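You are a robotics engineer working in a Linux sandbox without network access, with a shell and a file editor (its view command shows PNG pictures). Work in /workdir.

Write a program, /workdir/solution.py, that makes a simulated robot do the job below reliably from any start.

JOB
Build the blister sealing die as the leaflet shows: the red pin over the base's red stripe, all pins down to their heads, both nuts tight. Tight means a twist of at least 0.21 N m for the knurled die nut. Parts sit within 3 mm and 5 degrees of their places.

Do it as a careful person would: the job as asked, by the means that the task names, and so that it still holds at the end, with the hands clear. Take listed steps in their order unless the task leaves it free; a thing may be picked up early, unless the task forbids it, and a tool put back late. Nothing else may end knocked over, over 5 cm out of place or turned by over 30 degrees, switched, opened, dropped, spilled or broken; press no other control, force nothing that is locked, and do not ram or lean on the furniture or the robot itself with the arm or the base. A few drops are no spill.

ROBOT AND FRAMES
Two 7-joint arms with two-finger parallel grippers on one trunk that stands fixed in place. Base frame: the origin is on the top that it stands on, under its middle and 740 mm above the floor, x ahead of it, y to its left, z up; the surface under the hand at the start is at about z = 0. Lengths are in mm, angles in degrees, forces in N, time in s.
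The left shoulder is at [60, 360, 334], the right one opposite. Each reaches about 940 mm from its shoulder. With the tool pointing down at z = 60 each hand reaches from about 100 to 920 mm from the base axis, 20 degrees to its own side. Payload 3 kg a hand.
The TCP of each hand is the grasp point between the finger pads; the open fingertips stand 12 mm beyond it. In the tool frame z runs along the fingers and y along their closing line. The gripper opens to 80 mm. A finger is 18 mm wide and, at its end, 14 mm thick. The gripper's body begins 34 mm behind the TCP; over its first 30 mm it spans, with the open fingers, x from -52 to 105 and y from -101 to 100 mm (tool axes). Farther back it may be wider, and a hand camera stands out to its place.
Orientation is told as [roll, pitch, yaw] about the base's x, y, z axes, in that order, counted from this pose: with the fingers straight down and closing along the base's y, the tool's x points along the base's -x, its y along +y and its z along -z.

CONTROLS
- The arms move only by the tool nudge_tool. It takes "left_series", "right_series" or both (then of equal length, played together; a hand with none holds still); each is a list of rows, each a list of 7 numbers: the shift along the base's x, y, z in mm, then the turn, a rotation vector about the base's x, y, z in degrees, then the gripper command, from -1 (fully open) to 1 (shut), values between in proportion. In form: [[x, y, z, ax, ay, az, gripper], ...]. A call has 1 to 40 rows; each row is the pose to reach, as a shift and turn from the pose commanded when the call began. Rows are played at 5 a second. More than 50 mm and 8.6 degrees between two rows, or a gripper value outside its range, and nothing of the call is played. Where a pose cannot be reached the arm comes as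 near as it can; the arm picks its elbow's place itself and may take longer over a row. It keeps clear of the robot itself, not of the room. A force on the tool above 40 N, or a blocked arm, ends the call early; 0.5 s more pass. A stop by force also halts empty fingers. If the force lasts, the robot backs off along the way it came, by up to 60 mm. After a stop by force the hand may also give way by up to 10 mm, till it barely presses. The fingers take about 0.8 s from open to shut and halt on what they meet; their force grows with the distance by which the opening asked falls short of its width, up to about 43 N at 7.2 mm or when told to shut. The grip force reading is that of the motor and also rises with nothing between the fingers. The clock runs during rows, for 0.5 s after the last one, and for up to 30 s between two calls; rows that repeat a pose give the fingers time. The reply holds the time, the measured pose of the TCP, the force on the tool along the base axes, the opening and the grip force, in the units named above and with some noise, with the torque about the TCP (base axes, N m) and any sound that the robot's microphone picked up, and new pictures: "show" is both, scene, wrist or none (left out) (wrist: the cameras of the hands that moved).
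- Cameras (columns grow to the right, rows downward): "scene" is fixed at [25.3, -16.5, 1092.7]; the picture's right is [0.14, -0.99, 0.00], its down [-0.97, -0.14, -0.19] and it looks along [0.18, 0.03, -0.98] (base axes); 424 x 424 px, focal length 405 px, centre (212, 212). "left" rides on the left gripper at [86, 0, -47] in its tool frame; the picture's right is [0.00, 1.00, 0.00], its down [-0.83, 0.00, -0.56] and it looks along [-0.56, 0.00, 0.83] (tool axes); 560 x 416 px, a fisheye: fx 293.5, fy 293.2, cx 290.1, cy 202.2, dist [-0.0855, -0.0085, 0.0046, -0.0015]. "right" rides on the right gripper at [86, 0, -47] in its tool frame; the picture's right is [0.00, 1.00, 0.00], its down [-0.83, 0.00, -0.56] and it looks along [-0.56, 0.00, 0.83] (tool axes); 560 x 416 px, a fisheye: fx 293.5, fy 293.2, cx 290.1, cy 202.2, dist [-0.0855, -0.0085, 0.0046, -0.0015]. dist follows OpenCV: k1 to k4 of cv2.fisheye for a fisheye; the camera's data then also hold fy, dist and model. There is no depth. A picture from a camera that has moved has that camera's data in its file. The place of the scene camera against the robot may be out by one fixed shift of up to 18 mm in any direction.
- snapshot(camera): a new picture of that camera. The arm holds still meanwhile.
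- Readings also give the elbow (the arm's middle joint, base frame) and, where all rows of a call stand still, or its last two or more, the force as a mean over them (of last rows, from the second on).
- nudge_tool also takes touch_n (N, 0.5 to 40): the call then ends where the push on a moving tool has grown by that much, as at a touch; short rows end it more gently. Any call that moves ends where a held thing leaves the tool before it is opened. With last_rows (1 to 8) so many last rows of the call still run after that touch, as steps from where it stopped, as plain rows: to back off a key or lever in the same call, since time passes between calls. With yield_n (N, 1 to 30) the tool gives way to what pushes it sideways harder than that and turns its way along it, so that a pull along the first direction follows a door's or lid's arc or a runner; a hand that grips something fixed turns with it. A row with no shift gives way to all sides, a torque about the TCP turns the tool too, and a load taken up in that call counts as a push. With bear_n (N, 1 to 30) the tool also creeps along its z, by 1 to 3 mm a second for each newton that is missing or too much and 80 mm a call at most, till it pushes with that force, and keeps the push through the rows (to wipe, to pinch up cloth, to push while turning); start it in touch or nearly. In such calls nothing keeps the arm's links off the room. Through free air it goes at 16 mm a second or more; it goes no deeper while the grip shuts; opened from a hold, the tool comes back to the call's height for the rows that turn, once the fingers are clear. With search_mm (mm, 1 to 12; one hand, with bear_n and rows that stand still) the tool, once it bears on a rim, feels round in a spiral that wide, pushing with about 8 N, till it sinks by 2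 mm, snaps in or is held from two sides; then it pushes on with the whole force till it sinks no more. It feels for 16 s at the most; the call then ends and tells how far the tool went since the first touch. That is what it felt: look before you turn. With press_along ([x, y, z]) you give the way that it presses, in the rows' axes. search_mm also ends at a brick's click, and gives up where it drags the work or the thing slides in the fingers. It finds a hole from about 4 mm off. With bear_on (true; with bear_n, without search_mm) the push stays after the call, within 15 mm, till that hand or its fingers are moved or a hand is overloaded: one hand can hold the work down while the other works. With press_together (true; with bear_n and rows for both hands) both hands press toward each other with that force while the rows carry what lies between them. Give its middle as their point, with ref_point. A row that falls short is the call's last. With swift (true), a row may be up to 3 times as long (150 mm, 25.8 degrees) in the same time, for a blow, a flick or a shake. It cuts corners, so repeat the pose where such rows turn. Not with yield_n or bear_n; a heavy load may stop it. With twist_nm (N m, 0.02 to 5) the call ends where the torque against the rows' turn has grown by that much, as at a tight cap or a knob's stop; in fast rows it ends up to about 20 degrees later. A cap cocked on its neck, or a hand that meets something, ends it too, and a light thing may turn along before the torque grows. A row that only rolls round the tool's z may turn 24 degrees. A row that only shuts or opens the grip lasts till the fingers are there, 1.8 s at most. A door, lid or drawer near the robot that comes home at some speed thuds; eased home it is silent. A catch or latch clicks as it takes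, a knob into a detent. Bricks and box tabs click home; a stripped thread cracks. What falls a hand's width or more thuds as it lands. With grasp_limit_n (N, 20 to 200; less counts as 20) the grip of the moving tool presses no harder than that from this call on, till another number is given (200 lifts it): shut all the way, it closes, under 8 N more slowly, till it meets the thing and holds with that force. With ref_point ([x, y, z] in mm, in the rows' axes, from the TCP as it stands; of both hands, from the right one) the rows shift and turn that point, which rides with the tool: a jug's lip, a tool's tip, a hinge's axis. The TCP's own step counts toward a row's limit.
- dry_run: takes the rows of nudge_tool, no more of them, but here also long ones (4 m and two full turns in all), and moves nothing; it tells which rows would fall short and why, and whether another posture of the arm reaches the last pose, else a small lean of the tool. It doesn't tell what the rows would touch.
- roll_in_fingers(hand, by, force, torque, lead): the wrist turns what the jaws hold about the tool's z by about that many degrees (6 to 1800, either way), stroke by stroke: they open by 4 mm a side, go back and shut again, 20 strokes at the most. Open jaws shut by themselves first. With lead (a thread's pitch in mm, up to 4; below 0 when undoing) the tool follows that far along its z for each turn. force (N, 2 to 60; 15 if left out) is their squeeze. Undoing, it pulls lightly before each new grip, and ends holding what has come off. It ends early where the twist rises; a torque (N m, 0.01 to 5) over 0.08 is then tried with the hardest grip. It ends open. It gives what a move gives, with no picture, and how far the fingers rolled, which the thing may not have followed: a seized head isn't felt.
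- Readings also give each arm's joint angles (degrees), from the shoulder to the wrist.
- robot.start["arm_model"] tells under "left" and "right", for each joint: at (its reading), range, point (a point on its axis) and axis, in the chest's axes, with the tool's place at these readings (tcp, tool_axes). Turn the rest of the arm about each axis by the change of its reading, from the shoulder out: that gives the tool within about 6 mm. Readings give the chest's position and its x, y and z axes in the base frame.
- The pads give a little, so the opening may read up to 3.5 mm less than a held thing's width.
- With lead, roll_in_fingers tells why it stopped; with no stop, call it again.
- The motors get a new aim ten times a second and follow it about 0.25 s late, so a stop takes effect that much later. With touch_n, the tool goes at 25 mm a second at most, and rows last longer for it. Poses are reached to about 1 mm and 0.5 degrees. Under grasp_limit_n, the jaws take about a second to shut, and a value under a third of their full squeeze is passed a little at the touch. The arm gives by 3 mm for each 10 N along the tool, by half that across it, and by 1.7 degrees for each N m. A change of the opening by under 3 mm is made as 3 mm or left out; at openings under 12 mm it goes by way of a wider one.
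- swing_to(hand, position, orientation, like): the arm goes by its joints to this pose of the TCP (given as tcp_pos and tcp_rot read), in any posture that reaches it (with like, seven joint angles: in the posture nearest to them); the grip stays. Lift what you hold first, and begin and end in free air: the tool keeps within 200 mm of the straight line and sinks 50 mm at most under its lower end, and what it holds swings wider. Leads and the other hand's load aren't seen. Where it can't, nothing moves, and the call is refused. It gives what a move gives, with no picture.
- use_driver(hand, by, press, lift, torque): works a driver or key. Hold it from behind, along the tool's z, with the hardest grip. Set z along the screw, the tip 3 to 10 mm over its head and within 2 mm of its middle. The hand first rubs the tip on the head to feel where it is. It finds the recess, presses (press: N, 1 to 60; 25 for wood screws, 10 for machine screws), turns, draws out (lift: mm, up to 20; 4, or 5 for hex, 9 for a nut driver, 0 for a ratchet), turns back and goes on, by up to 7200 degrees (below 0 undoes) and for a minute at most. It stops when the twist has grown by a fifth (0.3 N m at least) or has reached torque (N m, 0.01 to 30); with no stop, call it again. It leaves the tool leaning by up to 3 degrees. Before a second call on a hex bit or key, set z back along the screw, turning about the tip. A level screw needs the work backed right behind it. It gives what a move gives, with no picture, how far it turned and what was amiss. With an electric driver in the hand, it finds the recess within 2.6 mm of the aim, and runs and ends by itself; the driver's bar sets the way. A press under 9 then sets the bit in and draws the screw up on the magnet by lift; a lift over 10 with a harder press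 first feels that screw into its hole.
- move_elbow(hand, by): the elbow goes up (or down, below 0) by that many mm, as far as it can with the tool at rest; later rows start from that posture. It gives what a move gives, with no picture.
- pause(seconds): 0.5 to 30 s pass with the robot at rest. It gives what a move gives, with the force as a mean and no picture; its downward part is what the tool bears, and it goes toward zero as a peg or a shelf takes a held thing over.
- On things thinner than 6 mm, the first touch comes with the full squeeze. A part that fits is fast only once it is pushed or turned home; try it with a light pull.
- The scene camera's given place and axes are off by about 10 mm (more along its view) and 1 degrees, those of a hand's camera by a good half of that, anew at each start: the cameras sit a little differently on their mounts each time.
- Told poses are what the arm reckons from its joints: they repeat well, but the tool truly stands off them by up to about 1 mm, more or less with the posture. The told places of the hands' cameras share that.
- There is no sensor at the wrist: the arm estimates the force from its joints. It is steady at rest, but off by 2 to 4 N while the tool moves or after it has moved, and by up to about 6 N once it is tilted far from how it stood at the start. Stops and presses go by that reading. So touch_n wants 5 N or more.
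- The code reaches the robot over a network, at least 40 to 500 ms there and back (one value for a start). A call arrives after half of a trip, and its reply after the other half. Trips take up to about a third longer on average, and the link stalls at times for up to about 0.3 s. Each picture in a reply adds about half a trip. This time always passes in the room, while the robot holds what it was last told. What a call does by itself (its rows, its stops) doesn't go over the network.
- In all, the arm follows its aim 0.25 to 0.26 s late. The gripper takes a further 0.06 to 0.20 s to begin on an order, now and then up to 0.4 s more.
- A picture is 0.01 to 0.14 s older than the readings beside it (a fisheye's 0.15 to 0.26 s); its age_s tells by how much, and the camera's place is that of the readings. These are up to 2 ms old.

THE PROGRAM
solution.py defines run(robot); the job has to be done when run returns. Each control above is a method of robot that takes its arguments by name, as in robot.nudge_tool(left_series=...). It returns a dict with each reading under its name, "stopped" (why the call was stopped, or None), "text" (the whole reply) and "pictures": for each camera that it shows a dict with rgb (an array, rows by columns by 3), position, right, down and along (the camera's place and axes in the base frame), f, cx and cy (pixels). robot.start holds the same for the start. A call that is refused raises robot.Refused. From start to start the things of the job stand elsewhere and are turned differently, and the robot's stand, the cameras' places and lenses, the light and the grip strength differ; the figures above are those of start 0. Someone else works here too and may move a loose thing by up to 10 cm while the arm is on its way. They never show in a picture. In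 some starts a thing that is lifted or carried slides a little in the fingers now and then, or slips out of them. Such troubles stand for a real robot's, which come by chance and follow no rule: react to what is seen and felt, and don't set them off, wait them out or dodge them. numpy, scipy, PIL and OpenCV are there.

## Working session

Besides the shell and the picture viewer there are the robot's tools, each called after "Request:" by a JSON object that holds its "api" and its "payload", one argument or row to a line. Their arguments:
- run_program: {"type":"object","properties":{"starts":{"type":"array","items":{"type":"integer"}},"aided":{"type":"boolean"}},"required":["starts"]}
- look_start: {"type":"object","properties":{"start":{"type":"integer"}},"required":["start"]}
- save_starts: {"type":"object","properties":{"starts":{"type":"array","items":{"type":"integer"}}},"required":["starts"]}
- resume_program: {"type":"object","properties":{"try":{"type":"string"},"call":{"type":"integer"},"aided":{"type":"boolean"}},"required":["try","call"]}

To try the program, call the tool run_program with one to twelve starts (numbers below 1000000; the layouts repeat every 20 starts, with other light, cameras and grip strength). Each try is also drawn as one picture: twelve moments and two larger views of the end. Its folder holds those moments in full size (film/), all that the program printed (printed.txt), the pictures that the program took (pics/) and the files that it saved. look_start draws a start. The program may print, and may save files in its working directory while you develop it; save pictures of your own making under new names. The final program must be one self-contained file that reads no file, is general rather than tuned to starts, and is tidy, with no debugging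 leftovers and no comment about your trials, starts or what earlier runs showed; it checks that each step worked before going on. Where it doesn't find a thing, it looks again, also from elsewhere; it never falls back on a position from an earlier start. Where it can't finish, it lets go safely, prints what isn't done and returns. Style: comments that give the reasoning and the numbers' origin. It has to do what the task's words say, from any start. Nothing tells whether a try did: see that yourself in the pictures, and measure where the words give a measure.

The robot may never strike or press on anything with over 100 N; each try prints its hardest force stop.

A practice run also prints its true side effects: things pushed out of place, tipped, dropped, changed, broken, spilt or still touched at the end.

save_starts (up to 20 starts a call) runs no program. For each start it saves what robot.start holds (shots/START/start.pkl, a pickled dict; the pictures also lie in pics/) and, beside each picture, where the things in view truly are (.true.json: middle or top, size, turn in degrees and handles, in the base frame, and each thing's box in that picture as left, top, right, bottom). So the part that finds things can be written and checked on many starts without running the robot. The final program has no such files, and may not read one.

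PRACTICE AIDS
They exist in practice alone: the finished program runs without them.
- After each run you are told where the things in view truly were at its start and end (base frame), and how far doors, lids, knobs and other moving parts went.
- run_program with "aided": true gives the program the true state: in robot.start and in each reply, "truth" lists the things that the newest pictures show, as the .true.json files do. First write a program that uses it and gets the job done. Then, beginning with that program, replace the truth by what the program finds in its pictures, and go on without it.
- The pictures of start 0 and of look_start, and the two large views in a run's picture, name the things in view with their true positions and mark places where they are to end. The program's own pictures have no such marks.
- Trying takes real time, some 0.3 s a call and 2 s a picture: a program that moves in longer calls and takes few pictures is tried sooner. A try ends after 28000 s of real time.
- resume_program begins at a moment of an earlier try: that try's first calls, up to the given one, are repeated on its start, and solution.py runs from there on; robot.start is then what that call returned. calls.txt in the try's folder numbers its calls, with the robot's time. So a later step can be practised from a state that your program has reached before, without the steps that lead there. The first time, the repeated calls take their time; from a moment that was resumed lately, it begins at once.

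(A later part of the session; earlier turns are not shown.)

```bash
cd /workdir && cat src/00_head.py src/10_geom.py src/20_view.py src/30_shapes.py
```

```text
"""Builds the blister sealing die in the leaflet's order: two spacers, cavity plate, gasket, three brass pins,
the red pin over the base's red stripe, and two nuts, turned tight.

All places come from the hand cameras: the known outline of each thing is fitted to the edges in the pictures.
One arm works at a time while the other is parked. Each part is looked at closely before it is taken and again in
the fingers, felt down onto its seat, and checked there. After any trouble (a part moved, slipped or not seated)
the program takes stock of the table anew and goes on from what it sees.

Lengths are in mm, angles in degrees and forces in N. Scores of fits run from 0 to 1; costs of grasps are
without unit, about 1 for each thing that makes a grasp less sure.
"""
import contextlib
import itertools
import re
from collections import Counter, namedtuple
from functools import cache, cached_property

import cv2
import numpy as np
from scipy import ndimage
from scipy.spatial.transform import Rotation

# ------------------------------------------------------------------ geometry

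UP = np.array([0.0, 0.0, 1.0])
TOOL_DOWN = np.diag([-1.0, 1.0, -1.0])     # the tool's axes at roll = pitch = yaw = 0


def vec(*parts):
    return np.hstack(parts).astype(float)


def unit(v):
    v = np.asarray(v, float)
    return v / np.maximum(np.linalg.norm(v, axis=-1, keepdims=True), 1e-9)


def length(v):
    return float(np.linalg.norm(v))


def turn(axis, degrees):
    return Rotation.from_rotvec(unit(axis) * np.radians(degrees)).as_matrix()


def turn_between(a, b):
    """Rotation vector (degrees, base axes) that takes orientation a to orientation b."""
    return Rotation.from_matrix(b @ a.T).as_rotvec(degrees=True)


def angle(a, b):
    return float(np.degrees(np.arccos(np.clip(unit(a) @ unit(b), -1, 1))))


def shortest_turn(a, b):
    """The smallest rotation that takes direction a to direction b."""
    axis = np.cross(a, b)
    if length(axis) < 1e-6:
        axis = np.cross(a, [0.3, 0.9, 0.1])
    return turn(axis, angle(a, b))


def tool(yaw=0.0, pitch=0.0, roll=0.0):
    return Rotation.from_euler("xyz", [roll, pitch, yaw], degrees=True).as_matrix() @ TOOL_DOWN


def bearing(v):
    return float(np.degrees(np.arctan2(v[1], v[0])))


class Pose:
    """A rigid placement: position p and axes R."""

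    def __init__(self, p, R=None):
        self.p = np.array(p, float)
        self.R = np.eye(3) if R is None else np.array(R, float)

    def __matmul__(self, other):
        return Pose(self.R @ other.p + self.p, self.R @ other.R)

    def inverse(self):
        return Pose(-self.R.T @ self.p, self.R.T)

    def apply(self, points):
        return np.asarray(points, float) @ self.R.T + self.p

    def local(self, points):
        return (np.asarray(points, float) - self.p) @ self.R

    def shifted(self, shift):
        return Pose(self.p + shift, self.R)

    def raised(self, dz):
        return self.shifted(dz * UP)

    def nudged(self, six):
        """Shifted by six[:3] and turned about its own origin by six[3:] (degrees, base axes)."""
        return Pose(self.p + six[:3], Rotation.from_rotvec(six[3:], degrees=True).as_matrix() @ self.R)

    @property
    def axis(self):
        return self.R[:, 2]

    @property
    def tilt(self):
        return angle(self.axis, UP)


def box_corners(low, high):
    return np.array(list(itertools.product(*zip(low, high))), float)


# ------------------------------------------------------------------ pictures

TIP = 12.5          # the fingertips beyond the TCP (12 by the data sheet, plus the pads' rim)
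TABLE_TINT = np.array([-0.27, -0.19, 4.8])      # the green top, before a camera's cast of up to 0.07


class View:
    """A hand camera's picture, with the camera's place corrected by its hand's calibration."""

    def __init__(self, picture, tool_pose, opening, mount_error):
        self.rgb = np.asarray(picture["rgb"])
        self.image = cv2.GaussianBlur(self.rgb.astype(np.float32), (0, 0), 0.6)
        axes = np.column_stack([picture["right"], picture["down"], picture["along"]])
        self.told = Pose(picture["position"], Rotation.from_matrix(axes).as_matrix())
        self.focal = vec(picture["f"], picture.get("fy", picture["f"]))
        self.centre = vec(picture["cx"], picture["cy"])
        self.dist = np.asarray(picture["dist"], float)
        self.tool, self.opening = tool_pose, opening
        self._likeness = None, None
        self.correct(mount_error)

    def correct(self, mount_error):
        self.camera = self.told @ Pose(np.zeros(3)).nudged(mount_error)
        for stale in ("free", "edges", "roundness"):
            self.__dict__.pop(stale, None)

    def _bend(self, theta):
        k, t2 = self.dist, theta * theta
        return 1 + t2 * (k[0] + t2 * (k[1] + t2 * (k[2] + t2 * k[3])))

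    def project(self, points, camera=None):
        d = (camera or self.camera).local(points)
        r = np.hypot(d[..., 0], d[..., 1]) + 1e-9
        theta = np.minimum(np.arctan2(r, d[..., 2]), 1.45)     # past the lens's rim in any case
        return d[..., :2] * (theta * self._bend(theta) / r)[..., None] * self.focal + self.centre

    @cached_property
    def free(self):
        """Mask of the pixels that show the room: not the lens's dark rim, the palm or the fingers."""
        mask = np.zeros(self.rgb.shape[:2], np.uint8)
        cv2.circle(mask, tuple(int(c) for c in self.centre), int(0.94 * self.focal[0]), 1, -1)
        palm = np.array([[24, y, -33] for y in range(-110, 111, 10)], float)
        edge = self.project(self.tool.apply(palm))
        cv2.fillPoly(mask, [np.int32(np.vstack([edge, [[900, 900], [-300, 900]]]))], 0)
        for side in (-1, 1):
            y = self.opening / 2
            for low, high in (((-10, y - 0.5, -9), (10, y + 15.5, TIP + 1)),
                              ((-12, y + 5, -36), (12, y + 29, -7))):
                corners = self.project(self.tool.apply(box_corners(low, high) * [1, side, 1]))
                cv2.fillConvexPoly(mask, cv2.convexHull(np.int32(corners)), 0)
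        return cv2.erode(mask, np.ones((5, 5), np.uint8), borderValue=0)

    def sees(self, pixels):
        return sample(self.free, pixels, cv2.INTER_NEAREST) > 0

    @cached_property
    def tints(self):
        """log R/G, log B/G and log brightness, less the table's: free of colour cast and exposure."""
        logs = np.log(self.image + 6)       # the offset keeps the grain of black things from counting as colour
        tints = np.dstack([logs[..., 0] - logs[..., 1], logs[..., 2] - logs[..., 1], logs.mean(2)])
        some, table = tints[::4, ::4][self.free[::4, ::4] > 0], TABLE_TINT
        for _ in range(3):
            alike = some[np.linalg.norm(some[:, :2] - table[:2], axis=1) < 0.12]
            if len(alike) > 200:
                table = np.median(alike, 0)
        return tints - np.float32(table)

    def likeness(self, kind):
        """How like the kind's colour each pixel is, from 0 to 1."""
        if self._likeness[0] is not kind:
            off = np.square(np.square((self.tints - np.float32(kind.tint)) / np.float32(kind.spread)))
            self._likeness = kind, np.exp(-0.5 * (off @ np.ones(3, np.float32)))
        return self._likeness[1]

    @cached_property
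    def edges(self):
        """Each pixel's edge direction as a doubled-angle vector, of length near 1 on a clear edge."""
        image = 16 * np.sqrt(self.image)       # the root lifts the edges of dark things
        dx, dy = (cv2.Sobel(image, -1, *order) / 8 for order in ((1, 0), (0, 1)))
        xx, yy, xy = ((a * b).sum(2) for a, b in ((dx, dx), (dy, dy), (dx, dy)))
        return np.float32(np.dstack([xx - yy, 2 * xy]) * (self.free / (xx + yy + 36))[..., None])

    @cached_property
    def roundness(self):
        """High where edges of all directions lie close together, as round a small part."""
        amount = cv2.GaussianBlur(np.linalg.norm(self.edges, axis=2), (0, 0), 7)
        return amount - np.linalg.norm(cv2.GaussianBlur(self.edges, (0, 0), 7), axis=2)


def sample(image, pixels, mode=cv2.INTER_LINEAR):
    """The image's values at an array of (column, row) places; zero outside."""
    pixels = np.asarray(pixels, np.float32)
    flat = pixels.reshape(-1, 2)
    padded = np.vstack([flat, np.zeros((1000 - len(flat) % 1000, 2), np.float32)])    # remap limits the sides
    values = cv2.remap(image, padded.reshape(-1, 1000, 2), None, mode)
    return values.reshape(len(padded), -1)[:len(flat)].reshape(pixels.shape[:-1] + image.shape[2:])


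def edge_strength(view, pixels, normals, offsets):
    """Colour change per pixel across each outline point, at even offsets along its normal."""
    step = offsets[1] - offsets[0]
    span = np.r_[offsets[0] - step, offsets, offsets[-1] + step]
    along = normals[:, ::-1] * [1, -1]
    line = pixels[:, None] + normals[:, None] * span[None, :, None]
    colour = sum(sample(view.image, line + s * along[:, None]) for s in (-0.8, 0, 0.8)) / 3
    return np.linalg.norm(colour[:, 2:] - colour[:, :-2], axis=2) / (2 * step)


def outline_in(view, shape, pose):
    """The shape's outline points that are in view: points (shape's frame), pixels, normals."""
    points, tangents = shape.outline(pose.local(view.camera.p))
    pixels = view.project(pose.apply(points))
    along = unit(view.project(pose.apply(points + 0.2 * tangents)) - pixels)
    seen = view.sees(pixels)
    return points[seen], pixels[seen], (along[:, ::-1] * [1, -1])[seen]


def match_edges(view, shape, pose, reach):
    """For each outline point, the best colour edge within reach pixels across it."""
    points, pixels, normals = outline_in(view, shape, pose)
    offsets = np.arange(-reach - 0.5, reach + 0.6, 0.5)
    strength = edge_strength(view, pixels, normals, offsets)
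    inner = strength[:, 1:-1]
    peak = (inner >= strength[:, :-2]) & (inner > strength[:, 2:])
    # The root keeps a glint nearby from outbidding a fainter edge at the expected place.
    merit = peak * np.sqrt(inner) * np.exp(-0.5 * (offsets[1:-1] / (0.8 * reach)) ** 2)
    best = merit.argmax(1) + 1
    rows = np.arange(len(points))
    before, top, after = (strength[rows, best + k] for k in (-1, 0, 1))
    shift = offsets[best] + 0.25 * (before - after) / np.minimum(before - 2 * top + after, -1e-6)
    weight = (merit.max(1, initial=0) > 0) * np.clip((top - 2.0) / 8.0, 0, 1)     # grain gives about 2
    return points, pixels + normals * np.clip(shift, -reach, reach)[:, None], normals, weight


def robust_solve(residuals, start, spread, weight, scale):
    """Gauss-Newton with Cauchy weights; spread is each unknown's prior about zero (0 holds it)."""
    x, free = np.array(start, float), np.flatnonzero(spread)
    for _ in range(3):
        r = residuals(x)
        J = np.column_stack([(residuals(x + 0.01 * np.eye(len(x))[i]) - r) / 0.01 for i in free])
        # Neighbouring outline points err together, so each counts as good to a whole pixel.
        w = weight / (1 + (r / scale) ** 2)
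        prior = 1 / spread[free] ** 2
        x[free] -= np.linalg.solve(J.T @ (J * w[:, None]) + np.diag(prior), J.T @ (w * r) + prior * x[free])
    return x


def refine(views, shape, pose, spread, reaches=(4, 2.5, 1.5, 1.5), axes=np.eye(3)):
    """Fit the shape's outline to the views; gives the pose and the share of it that lies on edges.

    spread tells how far it may shift along, and turn about, these axes through its middle."""
    spread, x = np.array(spread, float), np.zeros(6)
    centred, back = pose @ Pose(shape.middle), Pose(-shape.middle)

    def moved(six):
        return centred.nudged(vec(axes @ six[:3], axes @ six[3:])) @ back

    for reach in reaches:
        matches = [match_edges(v, shape, moved(x), reach) for v in views]
        weight = np.concatenate([m[3] for m in matches])
        if len(weight) < 12:
            return pose, 0.0

        def residuals(six):
            tried = moved(six)
            return np.concatenate([((v.project(tried.apply(points)) - target) * normals).sum(1)
                                   for v, (points, target, normals, _) in zip(views, matches)])

        x = robust_solve(residuals, x, spread, weight, 0.3 * reach)
    return moved(x), float(np.mean(np.sqrt(weight) * (np.abs(residuals(x)) < 0.8)))


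# ------------------------------------------------------------------ the parts' shapes
# Plates and base: x runs along the part toward the red pin's end, y across, z = 0 on the top face.

def rectangle(half_x, half_y, centre=(0, 0), step=4.0):
    """Points round a rectangle, clear of its corners, and their outward normals."""
    points, normals = [], []
    for n in ((1, 0), (-1, 0), (0, 1), (0, -1)):
        out, run = (half_x, half_y) if n[0] else (half_y, half_x)
        for s in np.linspace(2 - run, run - 2, max(2, int(2 * run / step))):
            points.append(vec(centre, 0) + out * vec(n, 0) + s * vec(-n[1], n[0], 0))
            normals.append(vec(n, 0))
    return np.array(points), np.array(normals)


def circle(count):
    a = np.arange(count) * 2 * np.pi / count
    return np.column_stack([np.cos(a), np.sin(a), np.zeros(count)])


def shell(low, high, step):
    """Points on the faces of a box."""
    sides = [np.linspace(a, b, int(np.ceil((b - a) / step)) + 1) for a, b in zip(low, high)]
    points = np.array(list(itertools.product(*sides)))
    return points[((points == low) | (points == high)).any(1)]


class Slab:
    """A flat thing: the edges of its top face, and its bulk as (half length, half width, top) blocks."""

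    middle = np.zeros(3)

    def __init__(self, rims, blocks, prints=()):
        edges = rims + list(prints)
        self.points, self.normals = (np.vstack([edge[k] for edge in edges]) for k in (0, 1))
        self.printed = np.arange(len(self.points)) >= sum(len(p) for p, _ in rims)
        self.blocks, self.half = blocks, np.array(blocks[0][:2])
        self.skin = rectangle(*(self.half - 8), step=20)[0]       # where its colour shows
        self.bulk = shell(vec(-self.half, -10), vec(self.half, 0), 15)

    def outline(self, eye):
        # Where the wall below a rim shows, rim and wall are alike in colour; those rims are left out.
        keep = self.printed | ((unit(eye - self.points) * self.normals).sum(1) < 0.03)
        return self.points[keep], np.cross(UP, self.normals[keep])

    def tops(self, pose, x, y):
        """The height of the thing over these places; later blocks replace earlier ones."""
        plane = pose.p[2] - ((x - pose.p[0]) * pose.axis[0] + (y - pose.p[1]) * pose.axis[1]) / pose.axis[2]
        local = np.abs(pose.local(np.dstack([x, y, plane])))
        tops = np.full(x.shape, -np.inf)
        for half_x, half_y, top in self.blocks:
            tops[(local[..., 0] <= half_x) & (local[..., 1] <= half_y)] = top
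        return plane + tops


class Tent(Slab):
    """The leaflet, from the middle of its foot: x along the foot, y away from the reader."""

    HALF, LEAN, HEIGHT, DEPTH = 210.0, 141.0, 265.0, 200.0

    def __init__(self):
        run, rise = np.arange(-206, 207, 6.0)[:, None], np.arange(0.02, 0.9, 0.02)[:, None]
        slope = vec(0, self.LEAN, self.HEIGHT)
        lines = [(run * [1, 0, 0], vec(1, 0, 0))]
        lines += [(rise * slope + [side * self.HALF, 0, 0], unit(slope)) for side in (-1, 1)]
        self.points = np.vstack([p for p, _ in lines])
        self.tangents = np.vstack([np.tile(t, (len(p), 1)) for p, t in lines])
        self.half = vec(self.HALF, self.DEPTH)

    def outline(self, eye):
        return self.points, self.tangents

    def tops(self, pose, x, y):
        along, back, _ = pose.local(np.dstack([x, y, 0 * x])).transpose(2, 0, 1)
        margin = 5      # paper may bow
        inside = (np.abs(along) < self.HALF + margin) & (back > -margin) & (back < self.DEPTH + margin)
        return np.where(inside, np.minimum((back + margin) / self.LEAN, 1) * (self.HEIGHT + margin), -np.inf)


# The sizes here and below are the things' own, measured in rectified pictures; heights also by touch.
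BASE_TOP, STAND_TOP, TRAY_TOP, RACK_TOP = 12.0, 16.0, 12.0, 30.0
STUD_X, STRIPE_X = 118.0, 70.8
BRASS_HOLES = [(-40.0, 44.0), (40.0, 44.0), (0.0, -44.0)]
RED_HOLE = (72.0, 0.0)
STUD_HOLES = [(-STUD_X, 0.0), (STUD_X, 0.0)]
HOLE_R = 4.5
PLATE_HALF, WINDOW_HALF = (135.0, 56.0), (60.0, 19.0)
WEB_Y = (PLATE_HALF[1] + WINDOW_HALF[1]) / 2


def plate_shape():
    window, inward = rectangle(*WINDOW_HALF, step=3.0)
    ring = circle(24)
    holes = [(vec(c, 0) + HOLE_R * ring, -ring) for c in BRASS_HOLES + STUD_HOLES + [RED_HOLE]]
    return Slab([rectangle(*PLATE_HALF), (window, -inward)] + holes, [(*PLATE_HALF, 0), (*WINDOW_HALF, -np.inf)])


PLATE = plate_shape()
BASE = Slab([rectangle(139.3, 59.3)], [(140, 60, 0), (165, 13, 0)], [rectangle(8, 50, (STRIPE_X, 0))])
STAND = Slab([rectangle(99, 51)], [(99, 51, 0), (86, 52, -13)])
TRAY = Slab([rectangle(120, 40)], [(120, 40, 0), (115, 36, -8)])
RACK = Slab([rectangle(88, 16)], [(89, 17, 0)])
LEAFLET = Tent()


class Turned:
    """A part of round section: its profile as (height, radius) from foot to top, and its bore."""

    def __init__(self, profile, bore=0.0):
        self.z, self.r = np.array(profile, float).T
        self.bore = bore
        self.height, self.radius = self.z[-1], self.r.max()
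        self.half, self.middle = vec(self.height, self.radius), self.height / 2 * UP
        self.skin = np.vstack([circle(6) * 0.65 * self.radius + share * self.height * UP for share in (0.65, 0.9)])
        self.bulk = np.vstack([circle(8) * r + z * UP for z, r in profile])
        slope = unit(np.column_stack([np.diff(self.z), -np.diff(self.r)]))
        self.faces = np.vstack([[0, -1], slope, [0, 1]])      # outward (radial, axial) normals

    def outline(self, eye):
        ring = circle(int(16 + 3 * self.radius))
        around = np.cross(UP, ring)
        points, tangents = [], []
        for k, (z, r) in enumerate(zip(self.z, self.r)):
            rim = ring * r + z * UP
            facing = [((ring * nr + nz * UP) * (eye - rim)).sum(1) > 0 for nr, nz in self.faces[k:k + 2]]
            keep = facing[0] != facing[1]
            if k in (0, len(self.z) - 1) and facing[k > 0][0] and self.bore:      # an end face shows
                keep[:] = True
                points.append(ring[::2] * self.bore + z * UP)
                tangents.append(around[::2])
            points.append(rim[keep])
            tangents.append(around[keep])
        for k, (nr, nz) in enumerate(self.faces[1:-1]):
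            cosine = (self.r[k] * nr - nz * (eye[2] - self.z[k])) / max(nr * np.hypot(*eye[:2]), 1e-6)
            if abs(cosine) < 1:
                share = np.arange(0.5, self.z[k + 1] - self.z[k], 1.0)[:, None] / (self.z[k + 1] - self.z[k])
                for side in (-1, 1):
                    a = np.arctan2(eye[1], eye[0]) + side * np.arccos(cosine)
                    out = np.array([np.cos(a), np.sin(a), 0])
                    low, high = (out * self.r[i] + self.z[i] * UP for i in (k, k + 1))
                    points.append(low + share * (high - low))
                    tangents.append(unit(high - low) + 0 * share)
        points, tangents = np.vstack(points), np.vstack(tangents)
        # Leave out what the part itself hides.
        way = points[:, None] + unit(eye - points)[:, None] * np.arange(1.0, 28, 2.0)[:, None]
        inside = np.hypot(way[..., 0], way[..., 1]) < np.interp(way[..., 2], self.z, self.r, 0, 0) - 0.15
        keep = ~inside.any(1)
        return points[keep], tangents[keep]

    def resting(self, axis):
        """Its pose with the axis so, its middle over the origin and its lowest point at z = 0."""
        axis = unit(axis)
        lowest = (self.z * axis[2] - self.r * np.hypot(*axis[:2])).min()
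        return Pose(vec(-axis[:2] * self.height / 2, -lowest), shortest_turn(UP, axis))

    def tops(self, pose, x, y):
        tops = np.full(x.shape, -np.inf)
        for z in np.linspace(self.z[0], self.height, 9):
            centre, r = pose.apply(z * UP), np.interp(z, self.z, self.r)
            near = np.hypot(x - centre[0], y - centre[1]) <= r + 0.5
            tops[near] = np.maximum(tops[near], centre[2] + r * np.hypot(*pose.axis[:2]))
        return tops


PIN = Turned([(0, 2.0), (4.5, 3.8), (18, 3.8), (18.01, 6.0), (33.5, 6.0), (36, 4.5)])
SPACER = Turned([(0, 11.0), (28, 11.0)], bore=5.3)
NUT = Turned([(0, 9.0), (4.5, 9.0), (4.51, 15.0), (16, 15.0)], bore=4.05)
STUD = Turned([(0, 4.0), (53, 4.0), (54, 3.0)])


class Kind:
    """A sort of thing: its shape, and its tint (see View.tints) with the spread that light gives it."""

    def __init__(self, name, shape, tint=None, spread=(0.1, 0.1, 0.5)):
        self.name, self.shape, self.tint, self.spread = name, shape, tint, np.array(spread)


class Part(Kind):
    """A kind that is handled: the jaws take it across this width, on the band between two heights of its
    axis (of a plate: of the web beside its window), with the TCP at the height hold if there is room."""

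    def __init__(self, name, shape, tint, spread, width, band, hold):
        super().__init__(name, shape, tint, spread)
        self.width, self.band, self.hold = width, band, hold

    def span(self, held):
        """Its size between the jaws when held so; a part that is hemmed in may be taken askew or by its ends."""
        if end_on(held):
            return self.shape.height
        return self.width + round(20 * np.tan(np.arcsin(abs(held.axis[1]))))      # across pads about 20 mm wide


def end_on(held):
    return abs(held.axis[1]) > 0.9


# Each tint is the middle of the thing's colours in light and shade; the spread takes in both.
BLUE_BASE = Kind("base", BASE, (0.0, 0.42, 0.1), (0.16, 0.16, 0.9))
GREY_TRAY = Kind("tray", TRAY, (0.26, 0.19, -0.45), (0.1, 0.1, 0.55))
WHITE_RACK = Kind("rack", RACK, (0.28, 0.15, 0.55), (0.1, 0.1, 0.4))
PAPER = Kind("leaflet", LEAFLET, (0.3, 0.12, 0.4), (0.13, 0.13, 0.45))
WOODEN_STAND, STEEL_STUD = Kind("stand", STAND), Kind("stud", STUD)
# The holds leave the fingertips just above what the seated part rests on.
CAVITY_PLATE = Part("cavity plate", PLATE, (0.56, 0.0, -0.15), (0.2, 0.16, 0.8), 37, (-10, 0), 0.5)
GASKET = Part("gasket", PLATE, (0.75, -0.3, 0.1), (0.17, 0.14, 0.8), 37, (-5, 0), 6)
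DIE_SPACER = Part("spacer", SPACER, (0.26, 0.17, 0.0), (0.14, 0.13, 1.0), 22, (0, 28), 26)
DIE_NUT = Part("nut", NUT, (0.27, 0.21, -1.4), (0.16, 0.16, 0.8), 30, (4.5, 16), 16)
BRASS_PIN = Part("brass pin", PIN, (0.37, -0.43, -0.25), (0.19, 0.19, 1.1), 12, (18.5, 34), 33.5)
RED_PIN = Part("red pin", PIN, (1.25, 0.08, -0.35), (0.45, 0.22, 1.1), 12, (18.5, 34), 33.5)
```

```bash
cd /workdir && cat src/40_calib.py src/42_room.py src/44_find.py
```

```text
# ------------------------------------------------------------------ calibrating a hand's camera

def calibrate(views, base):
    """From views all round the base: the camera's error on its mount, the base's pose, and the fit's quality."""
    spread = vec([6] * 3, [0.7] * 3, 20, 20, 1.0, 0, 0, 5)     # mount errors as the data sheet tells
    x = np.zeros(12)
    for reach in (18, 12, 8, 5, 3, 2, 1.5):
        for view in views:
            view.correct(x[:6])
        matches = [match_edges(v, BASE, base.nudged(x[6:]), reach) for v in views]

        def residuals(x):
            pose, error = base.nudged(x[6:]), Pose(np.zeros(3)).nudged(x[:6])
            return np.concatenate([((v.project(pose.apply(points), v.told @ error) - target) * normals).sum(1)
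                                   for v, (points, target, normals, _) in zip(views, matches)])

        x = robust_solve(residuals, x, spread, np.concatenate([m[3] for m in matches]), 0.3 * reach)
    return x[:6], base.nudged(x[6:]), float(np.mean(np.abs(residuals(x)) < 0.8))


# ------------------------------------------------------------------ the room as a height map

class Thing:
    def __init__(self, kind, pose, score=1.0):
        self.kind, self.pose, self.score = kind, pose, score        # score: how well it was seen

    @property
    def middle(self):
        return self.pose.apply(self.kind.shape.middle)


def grid_over(low, high, step):
    return np.meshgrid(np.arange(low[0], high[0], step), np.arange(low[1], high[1], step), indexing="ij")


def on_bench(points, base):
    """Which points are over the bench, whose edges are 430 ahead of the base's middle and 630 to its sides."""
    return np.all(np.abs(points - base.p)[..., :2] < (410, 605), -1)


def placed(points, poses):
    """The points of a rigid thing at each of these poses."""
    axes, origins = np.float32([pose.R.T for pose in poses]), np.float32([pose.p for pose in poses])
    return np.float32(points) @ axes + origins[:, None]


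class Heights:
    """The top of these things over the table, in cells of 2 mm. Whatever is clear of it can rise straight up."""

    LOW, HIGH, STEP = vec(-100, -800), vec(900, 800), 2.0
    X, Y = grid_over(LOW, HIGH, STEP)

    def __init__(self, things, least=0.0):
        self.z = np.full(self.X.shape, least, np.float32)
        self._grown = {0: self.z}
        for thing in things:
            reach = length(thing.kind.shape.half) + 20
            (a, b), (c, d) = (self.cells(thing.pose.p + s * reach) for s in (-1, 1))
            part = np.s_[a:c + 1, b:d + 1]
            self.z[part] = np.maximum(self.z[part], thing.kind.shape.tops(thing.pose, self.X[part], self.Y[part]))

    def cells(self, points):
        cells = np.rint((points[..., :2] - np.float32(self.LOW)) / self.STEP).astype(np.int32)
        return tuple(np.clip(cells[..., k], 0, self.z.shape[k] - 1) for k in (0, 1))

    def under(self, points, margin=0):
        """The greatest height within the margin round each point."""
        if margin not in self._grown:
            size = 2 * int(margin / self.STEP) + 1
            self._grown[margin] = cv2.dilate(self.z, cv2.getStructuringElement(cv2.MORPH_ELLIPSE, (size, size)))
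        return self._grown[margin][self.cells(points)]

    def gaps(self, clouds, margin=0):
        """How far each cloud of points may sink before it touches; below zero, how far it must rise."""
        return (clouds[..., 2] - self.under(clouds, margin)).min(-1)

    def shows(self, eye, points):
        """Which of the points can be seen from the eye."""
        shown = np.ones(points.shape[:-1], bool)
        for share in np.linspace(0.2, 0.9, 14) ** 2:
            way = points + share * (eye - points)
            shown &= way[..., 2] > self.under(way) - 2
        return shown


# ------------------------------------------------------------------ finding things in pictures

WORK_LOW, WORK_HIGH = (-30, -750), (720, 700)       # where the arms can work
ROBOT_FRONT = 250       # the arms' feet and shoulders, seen against the table, stay behind this x


def vantage(view, points):
    """How good the view is for these points: the nearer and the steeper, the better."""
    sight = view.camera.p - points
    distance = np.linalg.norm(sight, axis=-1)
    return (sight[..., 2] / distance) ** 2 * 300 / distance


def best_views(views, point, count):
    seeing = [view for view in views if view.sees(view.project(point[None]))[0]] or views
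    return sorted(seeing, key=lambda view: -vantage(view, point))[:count]


class Plan:
    """The level plane at height z, pieced together from pictures: each place mostly from its best view.
    A draped plan is lifted over known things, to where a small part would lie on them."""

    STEP = 4.0

    def __init__(self, views, z, heights, draped=False):
        x, y = grid_over(WORK_LOW, WORK_HIGH, self.STEP)
        self.views, self.points = views, np.dstack([x, y, z + 0 * x])
        if draped:
            self.points[..., 2] = np.clip(heights.under(self.points) + 8, z, 70)
        self.pixels = [np.float32(view.project(self.points)) for view in views]
        weights = np.float32([view.sees(pixels) * heights.shows(view.camera.p, self.points)
                              * vantage(view, self.points) ** 4 for view, pixels in zip(views, self.pixels)])
        self.weights = weights / (weights.sum(0) + 1e-7)

    def cell(self, point):
        cell = np.rint((point[:2] - WORK_LOW) / self.STEP).astype(int)
        return tuple(np.clip(cell, 0, np.subtract(self.points.shape[:2], 1)))

    def of(self, measure):
        return np.float32(sum(weight * sample(measure(view), pixels)
                              for view, pixels, weight in zip(self.views, self.pixels, self.weights)))


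def rough_slabs(views, kind, z, heights, half, yaws):
    """For each yaw, the best place for a rectangle of the kind's colour with another colour round it:
    (score, pose), best first."""
    step, rim = Plan.STEP, 14.0
    plan = Plan(views, z, heights)
    like = plan.of(lambda view: view.likeness(kind))
    if kind is PAPER:       # the robot is white as well
        like *= plan.points[..., 0] > ROBOT_FRONT
    reach = step * np.ceil(length(half + rim) / step)
    x, y = grid_over((-reach, -reach), (reach + 1, reach + 1), step)
    found = []
    for yaw in yaws:
        local = Pose(np.zeros(3), turn(UP, yaw)).local(np.dstack([x, y, 0 * x]))[..., :2]
        outside = (np.abs(local) - half).max(-1)
        inner, ring = outside < 0, (outside > 0) & (outside < rim)
        if kind is PAPER:       # the strip at its foot goes on toward the back
            ring &= local[..., 1] < 0
        score = cv2.filter2D(like, -1, np.float32(inner / inner.sum() - ring / ring.sum()),
                             borderType=cv2.BORDER_CONSTANT)
        cell = np.unravel_index(score.argmax(), score.shape)
        found.append((float(score[cell]), Pose(plan.points[cell], turn(UP, yaw))))
    return sorted(found, key=lambda entry: -entry[0])


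WIDE_REACHES = (12, 8, 5, 3, 2, 1.5)        # pixels within which an edge is sought, round by round


def find_leaflet(views, known):
    """The leaflet, which faces the robot: its pose or None. Its white foot and the known poses give guesses,
    its edges decide."""
    half = vec(Tent.HALF, 30)
    feet = [pose @ Pose([0, -half[1], 0]) for _, pose in
            rough_slabs(views, PAPER, 0, Heights([]), half, range(-135, -44, 3))[:8]]
    fits = [refine(views, LEAFLET, foot, (15, 15, 0, 0, 0, 4), (20, 15) + WIDE_REACHES) for foot in feet + known]
    pose, quality = max(fits, key=lambda fit: fit[1])
    # Cameras that are not calibrated yet disagree by some pixels; each view by itself must fit all the better.
    alone = sorted(refine([view], LEAFLET, pose, (6, 6, 6, 1, 1, 1), WIDE_REACHES[2:])[1] for view in views)
    return pose if quality > 0.35 and np.mean(alone[-4:]) > 0.85 else None


def both_ways(pose):
    return [pose, pose @ Pose(np.zeros(3), turn(UP, 180))]


def find_slab(views, kind, z, heights, least_quality=0.25):
    """A flat thing whose top is at z: its pose or None. In full view its edges fit with 0.55 or more."""
    score, pose = rough_slabs(views, kind, z, heights, kind.shape.half, range(-180, 0, 3))[0]
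    fits = [refine(best_views(views, pose.p, 3), kind.shape, way, (10, 10, 0, 0, 0, 3), WIDE_REACHES)
            for way in both_ways(pose)]
    pose, quality = max(fits, key=lambda fit: fit[1])
    return pose if score > 0.4 and quality > least_quality else None


def find_base(views, heights):
    """The die's base, with its x toward the red stripe: its pose or None."""
    def redness(pose):
        stripe = pose.apply([[STRIPE_X, y, 0] for y in range(-40, 41, 10)])
        return sum(sample(view.likeness(RED_PIN), view.project(stripe)).sum() for view in views)

    pose = find_slab(views, BLUE_BASE, BASE_TOP, heights)
    return pose and max(both_ways(pose), key=redness)


def find_plate(views, kind, heights):
    """A plate on its stand, or wherever and however tilted it has come to lie: its pose or None."""
    _, rough = best_of(rough_slabs(views, kind, z - kind.band[0], heights, PLATE.half, range(-180, 0, 3))[0]
                       for z in (STAND_TOP, 50))        # 50 is the height of the cavity plate's top in the die
    views = best_views(views, rough.p, 4)
    score, pose = fit_plate(views, kind, rough)
    if score < 0.7:     # less than a level plate in full view scores, so it may be tilted
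        x, y, z = np.meshgrid(*2 * [np.arange(-30, 31, 6)], np.arange(5, 70, 12) - rough.p[2])
        shifts, guesses = np.column_stack([x.ravel(), y.ravel(), z.ravel()]), []
        for angles in itertools.product(range(-40, 41, 10), range(-24, 25, 8), (-6, 0, 6)):
            tilted = rough @ Pose(np.zeros(3), Rotation.from_euler("xyz", angles, degrees=True).as_matrix())
            scores = sum(face_score(view, kind, tilted, shifts) for view in views)
            guesses.append((scores.max(), tilted.shifted(shifts[scores.argmax()])))
        guesses.sort(key=lambda guess: -guess[0])
        score, pose = best_of([(score, pose)] + [fit_plate(views, kind, guess) for _, guess in guesses[:6]])
    return pose if score > 0.35 else None


def near_any(thing, others):
    reach = thing.kind.shape.half[1] + 12
    return any(other.kind is thing.kind and length((other.middle - thing.middle)[:2]) < reach for other in others)


def project_shifted(view, places, shifts):
    """The places' pixels for each of these small shifts."""
    start = view.project(places)
    slopes = np.array([view.project(places + step) - start for step in np.eye(3)])
    return np.float32(start) + np.tensordot(np.float32(shifts), np.float32(slopes), 1)


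def colour_share(view, kind, places, shifts):
    """For each shift of the places, how much of the kind's colour the picture has there."""
    pixels = project_shifted(view, places, shifts)
    seen = view.sees(pixels)
    return (sample(view.likeness(kind), pixels) * seen).sum(1) / np.maximum(seen.sum(1), 1)


def face_score(view, kind, pose, shifts):
    """For each shift of a plate, how well its colour fills its face and ends at its rims."""
    inside, outside = (np.vstack([rectangle(*np.add(PLATE_HALF, off), step=25)[0],
                                  rectangle(*np.subtract(WINDOW_HALF, off), step=25)[0]]) for off in (-6, 8))
    return colour_share(view, kind, pose.apply(inside), shifts) - colour_share(view, kind, pose.apply(outside), shifts)


def outline_score(view, kind, pose, shifts):
    """For each shift of the pose, how well outline and colour fit the picture (0 to 1)."""
    points, _, normals = outline_in(view, kind.shape, pose)
    if len(points) < 20:
        return np.zeros(len(shifts))
    doubled = np.column_stack([normals[:, 0] ** 2 - normals[:, 1] ** 2, 2 * normals[:, 0] * normals[:, 1]])
    edges = sample(view.edges, project_shifted(view, pose.apply(points), shifts))
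    edge = edges.reshape(len(shifts), -1) @ np.float32(doubled).ravel() / len(points)
    return np.maximum(edge, 0) * (0.2 + 0.8 * colour_share(view, kind, pose.apply(kind.shape.skin), shifts))


def agreed_score(views, kind, pose, shifts=np.zeros((1, 3))):
    """The mean of the two best views' scores: two must agree, while a third may have the part hidden."""
    return np.sort([outline_score(view, kind, pose, shifts) for view in views], 0)[-2:].mean(0)


def scored_fit(views, kind, pose, spread, **options):
    pose, quality = refine(views, kind.shape, pose, spread, **options)
    return float(np.sqrt(agreed_score(views, kind, pose)[0] * quality)), pose


def best_of(scored):
    return max(scored, key=lambda entry: entry[0])


def climb(views, kind, pose, pivots, lifts):
    """The best fitting pose that small turns about these axes and small shifts lead to from this one."""
    steps, best = (-3, -1.5, 0, 1.5, 3), 0.0
    shifts = np.array(list(itertools.product(steps, steps, lifts)))
    for _ in range(5):
        middle = pose.apply(kind.shape.middle)
        options = [pose] + [Pose(middle, turn(pivot, degrees)) @ pose.shifted(-middle)
                            for pivot in pivots for degrees in (-8, 8)]
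        scores = np.array([agreed_score(views, kind, option, shifts) for option in options])
        if scores.max() < best + 0.01:
            break
        option, shift = np.unravel_index(scores.argmax(), scores.shape)
        best, pose = scores.max(), options[option].shifted(shifts[shift])
    return pose


def fit_turned(views, kind, floor, centre, radius, step, seen_leaning=()):
    """The part of this kind near the centre, in whatever posture it rests: (score, pose)."""
    around = floor.under(centre + np.vstack([0 * UP, 10 * circle(8), 22 * circle(8)]))
    # It rests on what is there, on the lowest floor round about or, since the die is hollow, on the base.
    levels = [around[0], around.min(), BASE_TOP if around.max() > 45 else around[0]]
    levels = {round(level / 3): level for level in levels}.values()
    x, y = grid_over((-radius, -radius), (radius + 0.1, radius + 0.1), step)
    shifts = np.column_stack([x.ravel(), y.ravel(), 0 * x.ravel()])

    def rough(axes, count):
        found = []
        for axis, level in itertools.product(axes, levels):
            pose = kind.shape.resting(axis).shifted(vec(centre[:2], level))
            scores = agreed_score(views, kind, pose, shifts)
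            found.append((scores.max(), pose.shifted(shifts[scores.argmax()])))
        return [pose for _, pose in sorted(found, key=lambda entry: -entry[0])[:count]]

    def fitted(pose, odds, spread):
        score, pose = scored_fit(views, kind, pose, spread)
        return odds * score, pose

    # The freer a fit is, the better it looks by chance; so the odds go down from standing to lying to leaning.
    fits = [fitted(pose, 1, (3, 3, 0.7, 0, 0, 0)) for pose in rough([UP], 2)]
    if best_of(fits)[0] < 0.7:
        lying = rough(circle(16)[:8] if kind.shape is SPACER else [*circle(16), -UP], 3)
        fits += [fitted(climb(views, kind, pose, [UP], [0]), 0.95, (3, 3, 0.7, 0, 0, 8)) for pose in lying]
        if 0.2 < best_of(fits)[0] < 0.6:
            odds = 0.85 if np.ptp(around) > 3 else 0.7       # with or without an edge to lean on
            for guess in [*seen_leaning, lying[0], *rough([*(circle(10) + UP), *(circle(10) - 0.6 * UP)], 2)]:
                pose = climb(views, kind, guess, [UP, np.cross(UP, guess.axis + 1e-6)], (-3, 0, 3))
                fits.append(fitted(pose, 0.95 if guess in seen_leaning else odds, (3, 3, 2, 12, 12, 12)))
    return best_of(fits)


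def fit_plate(views, kind, guess):
    """The plate near this pose, either way round: (score, pose)."""
    return best_of(scored_fit(views, kind, way, (8, 8, 5, 3, 3, 3), reaches=WIDE_REACHES) for way in both_ways(guess))


def fit_held(view, kind, held):
    """The part's pose in the fingers, where it can only have slid along the pads and turned between them."""
    axes, expected = view.tool.R, view.tool @ held
    if kind.shape is PLATE and expected.local(view.camera.p)[2] < 12:       # seen edge-on, it tells nothing
        return held
    x, y, z = np.meshgrid(np.arange(-12, 12.1), np.arange(-1.5, 1.6, 0.75), np.arange(-12, 12.1))
    slides = np.column_stack([x.ravel(), y.ravel(), z.ravel()])      # across the pads, by the tool's own error
    small = slides[np.abs(slides).max(1) < 2] @ axes.T
    pose = expected.shifted(small[outline_score(view, kind, expected, small).argmax()])
    still = scored_fit([view], kind, pose, (1, 0.4, 1, 0.3, 1.5, 0.3), axes=axes)
    rough = []
    for swing in np.arange(-10, 10.1) * (1.5 if kind.shape is PLATE else 3):
        pose = view.tool @ Pose(np.zeros(3), turn([0, 1, 0], swing)) @ held
        # One view tells depth poorly, so of poses that look alike the least slide is taken.
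        scores = outline_score(view, kind, pose, slides @ axes.T) / (1 + (slides ** 2).sum(1) / 300 + (swing / 35) ** 2)
        rough.append((scores.max(), pose.shifted(axes @ slides[scores.argmax()])))
    slid = scored_fit([view], kind, best_of(rough)[1], (3, 0.4, 3, 0.3, 4, 0.3), axes=axes)
    if slid[0] > max(1.15 * still[0], 0.4):
        return view.tool.inverse() @ slid[1]
    # Without a slide, the picture and the reckoning from the grasp are about equally good.
    return between(held, view.tool.inverse() @ still[1], 0.5) if still[0] > 0.4 else held


def fit_seated(views, kind, seat, depth):
    """The part on its stud or in its hole, at the seat or up to depth above it: (score, pose)."""
    x, y, z = np.meshgrid(*2 * [np.arange(-1.6, 1.7, 0.8)], np.arange(-1, depth + 0.1))     # the fits have play
    shifts = np.column_stack([x.ravel(), y.ravel(), z.ravel()])
    scores = agreed_score(views, kind, seat, shifts) * np.where(shifts[:, 2] > 1, 0.85, 1)
    pose = seat.shifted(shifts[scores.argmax()])
    if kind.shape is PLATE:
        return scored_fit(views, kind, pose, (2, 2, 4, 2, 2, 1), reaches=WIDE_REACHES)
    return scored_fit(views, kind, pose, (0.5, 0.5, 1.5, 1, 1, 0))


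def find_turned(plan, kind, floor, searched, wanted):
    """The things that may be parts of the kind, within the plan's searched cells, best first.
    The search ends early once as many as are wanted have been seen clearly."""
    def promise(view):      # a round spot of the kind's colour and size
        like, radius = view.likeness(kind), kind.shape.radius * view.focal[0] / view.camera.p[2]
        spot, around = (cv2.GaussianBlur(like, (0, 0), size * radius) for size in (0.6, 2.7))
        return view.roundness * (spot - 0.6 * around)

    level = plan.of(promise) * searched
    peaks = np.argwhere((level == ndimage.maximum_filter(level, 7)) & (level > 0.004))
    kept = []
    for i, j in sorted(peaks, key=lambda p: -level[tuple(p)])[:20]:
        centre = plan.points[i, j]
        seeing = [v for v in plan.views if floor.shows(v.camera.p, vec(centre[:2], floor.under(centre) + 20))]
        views = best_views(seeing or plan.views, centre, 3)
        score, pose = fit_turned(views, kind, floor, centre, 18, 2.0)
        thing = Thing(kind, pose, score)
        # One view tells no depth; and the corners of rack and clamps look like a part sunk into them.
        if len(views) < 2 or thing.middle[2] < floor.under(thing.middle) < 45:
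            thing.score *= 0.7
        if thing.score > 0.22 and searched[plan.cell(thing.middle)]:
            ranked, kept = sorted(kept + [thing], key=lambda other: -other.score), []
            for other in ranked:
                if not near_any(other, kept):
                    kept.append(other)
        if sum(other.score > 0.6 for other in kept) >= wanted:
            break
    return kept
```

```bash
cd /workdir && cat src/50_hand.py
```

```text
# ------------------------------------------------------------------ one arm

@cache
def finger_points(opening, margin=0.0):
    """Both fingers in the tool frame: 18 by 14 mm at the pads, bent outward toward the palm."""
    layers = []
    for z in np.linspace(TIP, -34, 10):
        half, outer = np.interp(z, [-34, -8], [11, 9]) + margin, np.interp(z, [-24, -6], [28, 14]) + margin
        rim = rectangle(half + 2, outer / 2, (0, outer / 2), 5.0)[0].clip((-half, 0, 0), (half, outer, 0))
        layers.append(shell((-half, 0, z), (half, outer, z), 4.0) if z == TIP else rim + z * UP)
    one = np.vstack(layers) + [0, opening / 2, 0]
    return np.vstack([one, one * [1, -1, 1]])


# The rest of the hand: within the data sheet's bounds, its pieces as the other hand's camera shows them.
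CAMERA_PLACE = vec(86, 0, -47)
HEAD = np.vstack([shell((-22, -101, -104), (22, 101, -34), 10),                                   # palm
                  shell((-52, -16, -83), (-28, 16, -46), 10),                                     # connector box
                  Pose([95, 0, -66], turn([0, 1, 0], 45)).apply(shell([-12] * 3, [12] * 3, 8)),   # camera
                  shell((30, -13, -80), (80, 13, -72), 10)]                                       # its bracket
                 + [circle(28) * 46 - back * UP for back in range(120, 301, 30)])                 # the last link
# That link bulges on one side, which depends on the posture; so it counts as bulging all round.
BODY = np.vstack([HEAD] + [circle(52) * r - back * UP for r, back in ((66, 115), (88, 115), (88, 150))])
WRIST_BACK = 207.0      # from the TCP to the sixth joint's level, by the arm model
HOVER, OVERVIEW = 45.0, 115.0       # the heights over a grasp from which the part is looked at
# The scene camera's pole and the arms' feet: the place, and the radius that the robot keeps its hands out of.
COLUMNS = [((0, 0), 34), ((60, 360), 100), ((60, -360), 100)]


def on_columns(points, margin=0):
    return np.any([np.hypot(points[..., 0] - x, points[..., 1] - y) < radius + margin for (x, y), radius in COLUMNS], 0)


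def crowded(poses):
    """At which of these poses the hand would meet the robot itself."""
    return on_columns(placed(HEAD[::3], poses)).any(1)


class Trouble(Exception):
    """A step went wrong in a way that a fresh look, first of all at this place, and another try may mend."""

    def __init__(self, text, place=None):
        super().__init__(text)
        self.place = place


class Stuck(Trouble):
    """A part can't be got at where it lies."""


def between(a, b, share):
    return a.nudged(share * vec(b.p - a.p, turn_between(a.R, b.R)))


def apart(a, b):
    """Distance and angle between two poses."""
    return length(b.p - a.p), float(np.degrees(np.arccos(np.clip((np.sum(a.R * b.R) - 1) / 2, -1, 1))))


def within(a, b, shift, degrees):
    return bool(np.all(np.less(apart(a, b), (shift, degrees))))


def subdivide(start, waypoints, step, step_degrees):
    poses = []
    for a, b in zip([start] + list(waypoints), waypoints):
        count = int(np.ceil(max(*np.divide(apart(a, b), (step, step_degrees)), 1)))
        poses += [between(a, b, (k + 1) / count) for k in range(count)]
    return poses


def thinned(poses, count):
    return [poses[k] for k in np.unique(np.linspace(0, len(poses) - 1, count).round().astype(int))]


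def turned_about(pose, point, degrees):
    """The pose turned about the upright line through the point."""
    return Pose(point, turn(UP, degrees)) @ pose.shifted(-point)


class Hand:
    MID_TWIST = -45.0       # the middle of the last joint's range of -209 to 119 degrees

    def __init__(self, robot, side):
        self.robot, self.side = robot, side
        self.sign = 1 if side == "left" else -1
        self.shoulder = vec(robot.start["arm_model"][side]["point"][1]) + robot.start["chest position"]
        self.note(robot.start)
        self.aim, self.grip = self.pose, -1.0
        self.mount_error = np.zeros(6)
        self.base = None        # the die's base as this arm reckons it, which cancels most of the arm's own error
        self.load = None        # the thing in the fingers
        self.held = None        # its pose in the tool frame
        self.shunned = []       # (pose, cost): tool poses that were out of reach or led to trouble

    # ---- commands

    def note(self, reply):
        roll, pitch, yaw = reply[self.side + "_tcp_rot"]
        self.pose = Pose(reply[self.side + "_tcp_pos"], tool(yaw, pitch, roll))
        self.opening = reply[self.side + "_grip_width"]
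        self.joints = reply[self.side + "_joint angles"]
        self.stopped = reply.get("stopped") or ""

    def rows(self, poses):
        series, last = [], np.zeros(3)
        for pose in poses:
            short = turn_between(self.aim.R, pose.R)
            last = min(short, short - 360 * unit(short), key=lambda way: length(way - last))   # on past half a turn
            series.append(vec(pose.p - self.aim.p, last, self.grip).tolist())
        return {self.side + "_series": series}

    def send(self, poses, **options):
        """One call of rows. The hand counts as there within a few times its accuracy of 1 mm and 0.5 degrees."""
        self.note(self.robot.nudge_tool(**self.rows(poses), show="none", **options))
        there = not self.stopped and "bear_n" not in options and within(self.pose, poses[-1], 4, 2.5)
        self.aim = poses[-1] if there else self.pose
        self.check_load()
        return there

    def play(self, poses, **options):
        """Play these rows; True if the tool got to the last one."""
        for first in range(0, len(poses), 20):      # 20 rows turn by less than 180 degrees
            part = poses[first:first + 20]
            there = self.send(part, **options)
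            if not (there or options or self.stopped) and within(self.pose, part[-1], 45, 8):
                there = self.send(part[-1:] * 3)        # gives a lagging elbow time to come round
            if not there:
                return False
        return True

    def check_load(self):
        if self.load and self.opening < self.load.kind.span(self.held) - 5:
            name, self.load = self.load.kind.name, None
            raise Trouble(f"the {name} slipped out of the fingers", self.pose.p)

    def move(self, *waypoints, step=45, step_degrees=8, **options):
        """Go through these poses, in rows that stay under the limit of 50 mm and 8.6 degrees."""
        return self.play(subdivide(self.aim, waypoints, step, step_degrees), **options)

    def go(self, *waypoints, **options):
        if not self.move(*waypoints, **options):
            self.shunned.append((waypoints[-1], 3))
            raise Trouble(f"the {self.side} arm was held up: {self.stopped or 'out of reach'}")

    def feel(self, shift, force, step):
        """Shift the tool so, unless the force comes first; gives how much of the way is left."""
        start, way = self.aim, unit(shift)
        self.move(start.shifted(shift), step=step, touch_n=force)
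        gone = (self.pose.p - start.p) @ way
        if "row's line" in self.stopped:
            self.aim = start.shifted(gone * way)
        return length(shift) - gone

    def feel_to(self, z, force, step):
        """Straight up or down to this height, unless the force comes first; gives the height reached."""
        self.feel((z - self.aim.p[2]) * UP, force, step)
        return self.pose.p[2]

    def prepare(self, width):
        """Have the jaws go to this opening during the next move."""
        self.grip = float(np.clip(1 - width / 40, -1, 1))

    def set_opening(self, width, squeeze=200):
        self.prepare(width)
        self.play([self.aim], grasp_limit_n=squeeze)

    def roll(self, **options):
        self.note(self.robot.roll_in_fingers(hand=self.side, **options))
        self.aim = self.pose
        self.prepare(self.opening)

    def retire(self, goal, heights):
        """Go to this high pose, and there bring the elbow back over the line from shoulder to hand,
        from where the arm has the most ways open."""
        try:
            self.travel(goal, heights)
        except Trouble:     # where the rows can't get there, the swing still can, from above all things
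            self.go(Pose(vec(self.aim.p[:2], goal.p[2]), self.aim.R))
        heading = -self.sign * self.polar(goal)[0]
        with contextlib.suppress(self.robot.Refused):
            self.note(self.robot.swing_to(hand=self.side, position=goal.p.tolist(), orientation=[0, 0, 0],
                                          like=[heading, -30, 0, 135, 0, 75, heading]))
            self.aim = self.pose

    def look(self):
        self.note(self.robot.pause(seconds=0.5))    # a picture is up to 0.26 s old; the arm must be still by then
        picture = self.robot.snapshot(camera=self.side)["pictures"][self.side]
        return View(picture, self.pose, self.opening, self.mount_error)

    def reach(self, *legs):
        """How many of these legs the arm can follow to their ends; its elbow may lag a little on a long one."""
        legs = [[*thinned(leg, 9), leg[-1]] for leg in legs]
        text = self.robot.dry_run(**self.rows(sum(legs, [])))["text"]
        short = [int(row) for row in re.findall(r"\d+", " ".join(re.findall(r"fall short: row ([\d, ]+)", text)))]
        ends = np.cumsum([len(leg) for leg in legs])
        for count, (leg, end) in enumerate(zip(legs, ends)):
            if end in short or sum(end - len(leg) < row < end for row in short) > min(2, len(leg) - 2):
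                return count
        return len(legs)

    # ---- reach and ways

    def polar(self, pose, twist_near=MID_TWIST):
        """Bearing and radius of the wrist from the shoulder; twist (about the last joint's angle), pitch, roll."""
        off, axes = pose.p - WRIST_BACK * pose.axis - self.shoulder, pose.R @ TOOL_DOWN
        twist = self.sign * (bearing(axes[:, 0]) - bearing(off))
        return vec(bearing(off), np.hypot(*off[:2]), twist_near + (twist - twist_near + 180) % 360 - 180,
                   -np.degrees(np.arcsin(axes[2, 0].clip(-1, 1))), bearing(axes[2, :0:-1]))

    def strain(self, pose):
        """A cost that grows toward the limits of reach and is infinite beyond. With the tool about upright, the
        elbow's range keeps the wrist 295 to 788 mm from the shoulder; the last joint is left 19 degrees to spare."""
        heading, radius, twist, _, _ = self.polar(pose)
        outward = -pose.axis @ turn(UP, heading)[:, 0]      # a wrist that leans outward runs out of joint 6
        if not (295 < radius < 788 and -190 < twist < 100):
            return np.inf
        cost = ((twist - self.MID_TWIST) / 130) ** 4 + ((radius - 540) / 250) ** 8 + (max(outward, 0) / 0.35) ** 2
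        cost += (max(-self.sign * heading - 78, 0) / 4) ** 2     # farther inward, the arm meets the camera's pole
        for other, weight in self.shunned:
            shift, degrees = apart(pose, other)
            cost += weight * np.exp(-(np.hypot(*(pose.p - other.p)[:2]) / 25) ** 2 - (degrees / 14) ** 2)
        return cost

    def forearm(self, poses):
        """The underside of wrist and forearm at these poses; the forearm rises by 20 degrees or more."""
        wrists = np.array([pose.p - WRIST_BACK * pose.axis for pose in poses])
        inward = unit((self.shoulder - wrists) * [1, 1, 0])
        clouds = [wrists + run * inward + side * np.cross(UP, inward) + (0.35 * max(run - 88, 0) - 70) * UP
                  for run in range(30, 340, 30) for side in (-60, -30, 0, 30, 60)]
        return np.stack(clouds, 1)

    def route(self, start, goal, heights, cargo=()):
        """Poses that swing round the shoulder, within reach, from over start to over goal, 25 mm over all."""
        a, b = self.polar(start, self.joints[6] if start is self.aim else self.MID_TWIST), self.polar(goal)
        poses = []
        for share in np.linspace(0, 1, 2 + int(np.max(np.abs(b - a) / [2.5, 30, 4.5, 5, 5]))):
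            heading, radius, twist, pitch, roll = a + share * (b - a)
            axes = tool(heading + self.sign * twist, pitch, roll)
            place = self.shoulder + radius * turn(UP, heading)[:, 0] + WRIST_BACK * axes[:, 2]
            poses.append(Pose(vec(place[:2], start.p[2] + share * (goal.p[2] - start.p[2])), axes))
        bulk = np.vstack([BODY, finger_points(80), finger_points(0), *cargo])
        gaps = np.minimum(heights.gaps(placed(bulk, poses), 20), heights.gaps(self.forearm(poses), 20))
        needed = np.array([pose.p[2] for pose in poses]) + np.maximum(25 - gaps, 0)
        levels = np.minimum(np.maximum.accumulate(needed), np.maximum.accumulate(needed[::-1])[::-1])
        return [pose.raised(level - pose.p[2]) for pose, level in zip(poses, levels)]

    def clear_of(self, heights, pose):
        return self.route(pose, pose, heights)[-1]

    def overview(self, grasp, heights):
        """The pose for a first look at a grasp; drawn in, since a raised arm reaches less far past the other."""
        inward = self.sign * np.clip(self.polar(grasp)[1] - 600, 0, 70)     # sideways, to keep off that arm's foot
        return self.clear_of(heights, grasp.shifted([0, inward, OVERVIEW]))

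    def travel(self, goal, heights):
        way = self.route(self.aim, goal, heights, self.held.apply(self.load.kind.shape.bulk) if self.load else ())
        # The way up and the way down are calls of their own, so that no corner is cut.
        if way[0].p[2] > self.aim.p[2] + 3:
            self.go(way[0], step=30)
        if way[-1].p[2] > goal.p[2] + 3:
            self.go(*way[1:])
            self.go(goal, step=30)
        else:
            self.go(*way[1:-1], goal)
```

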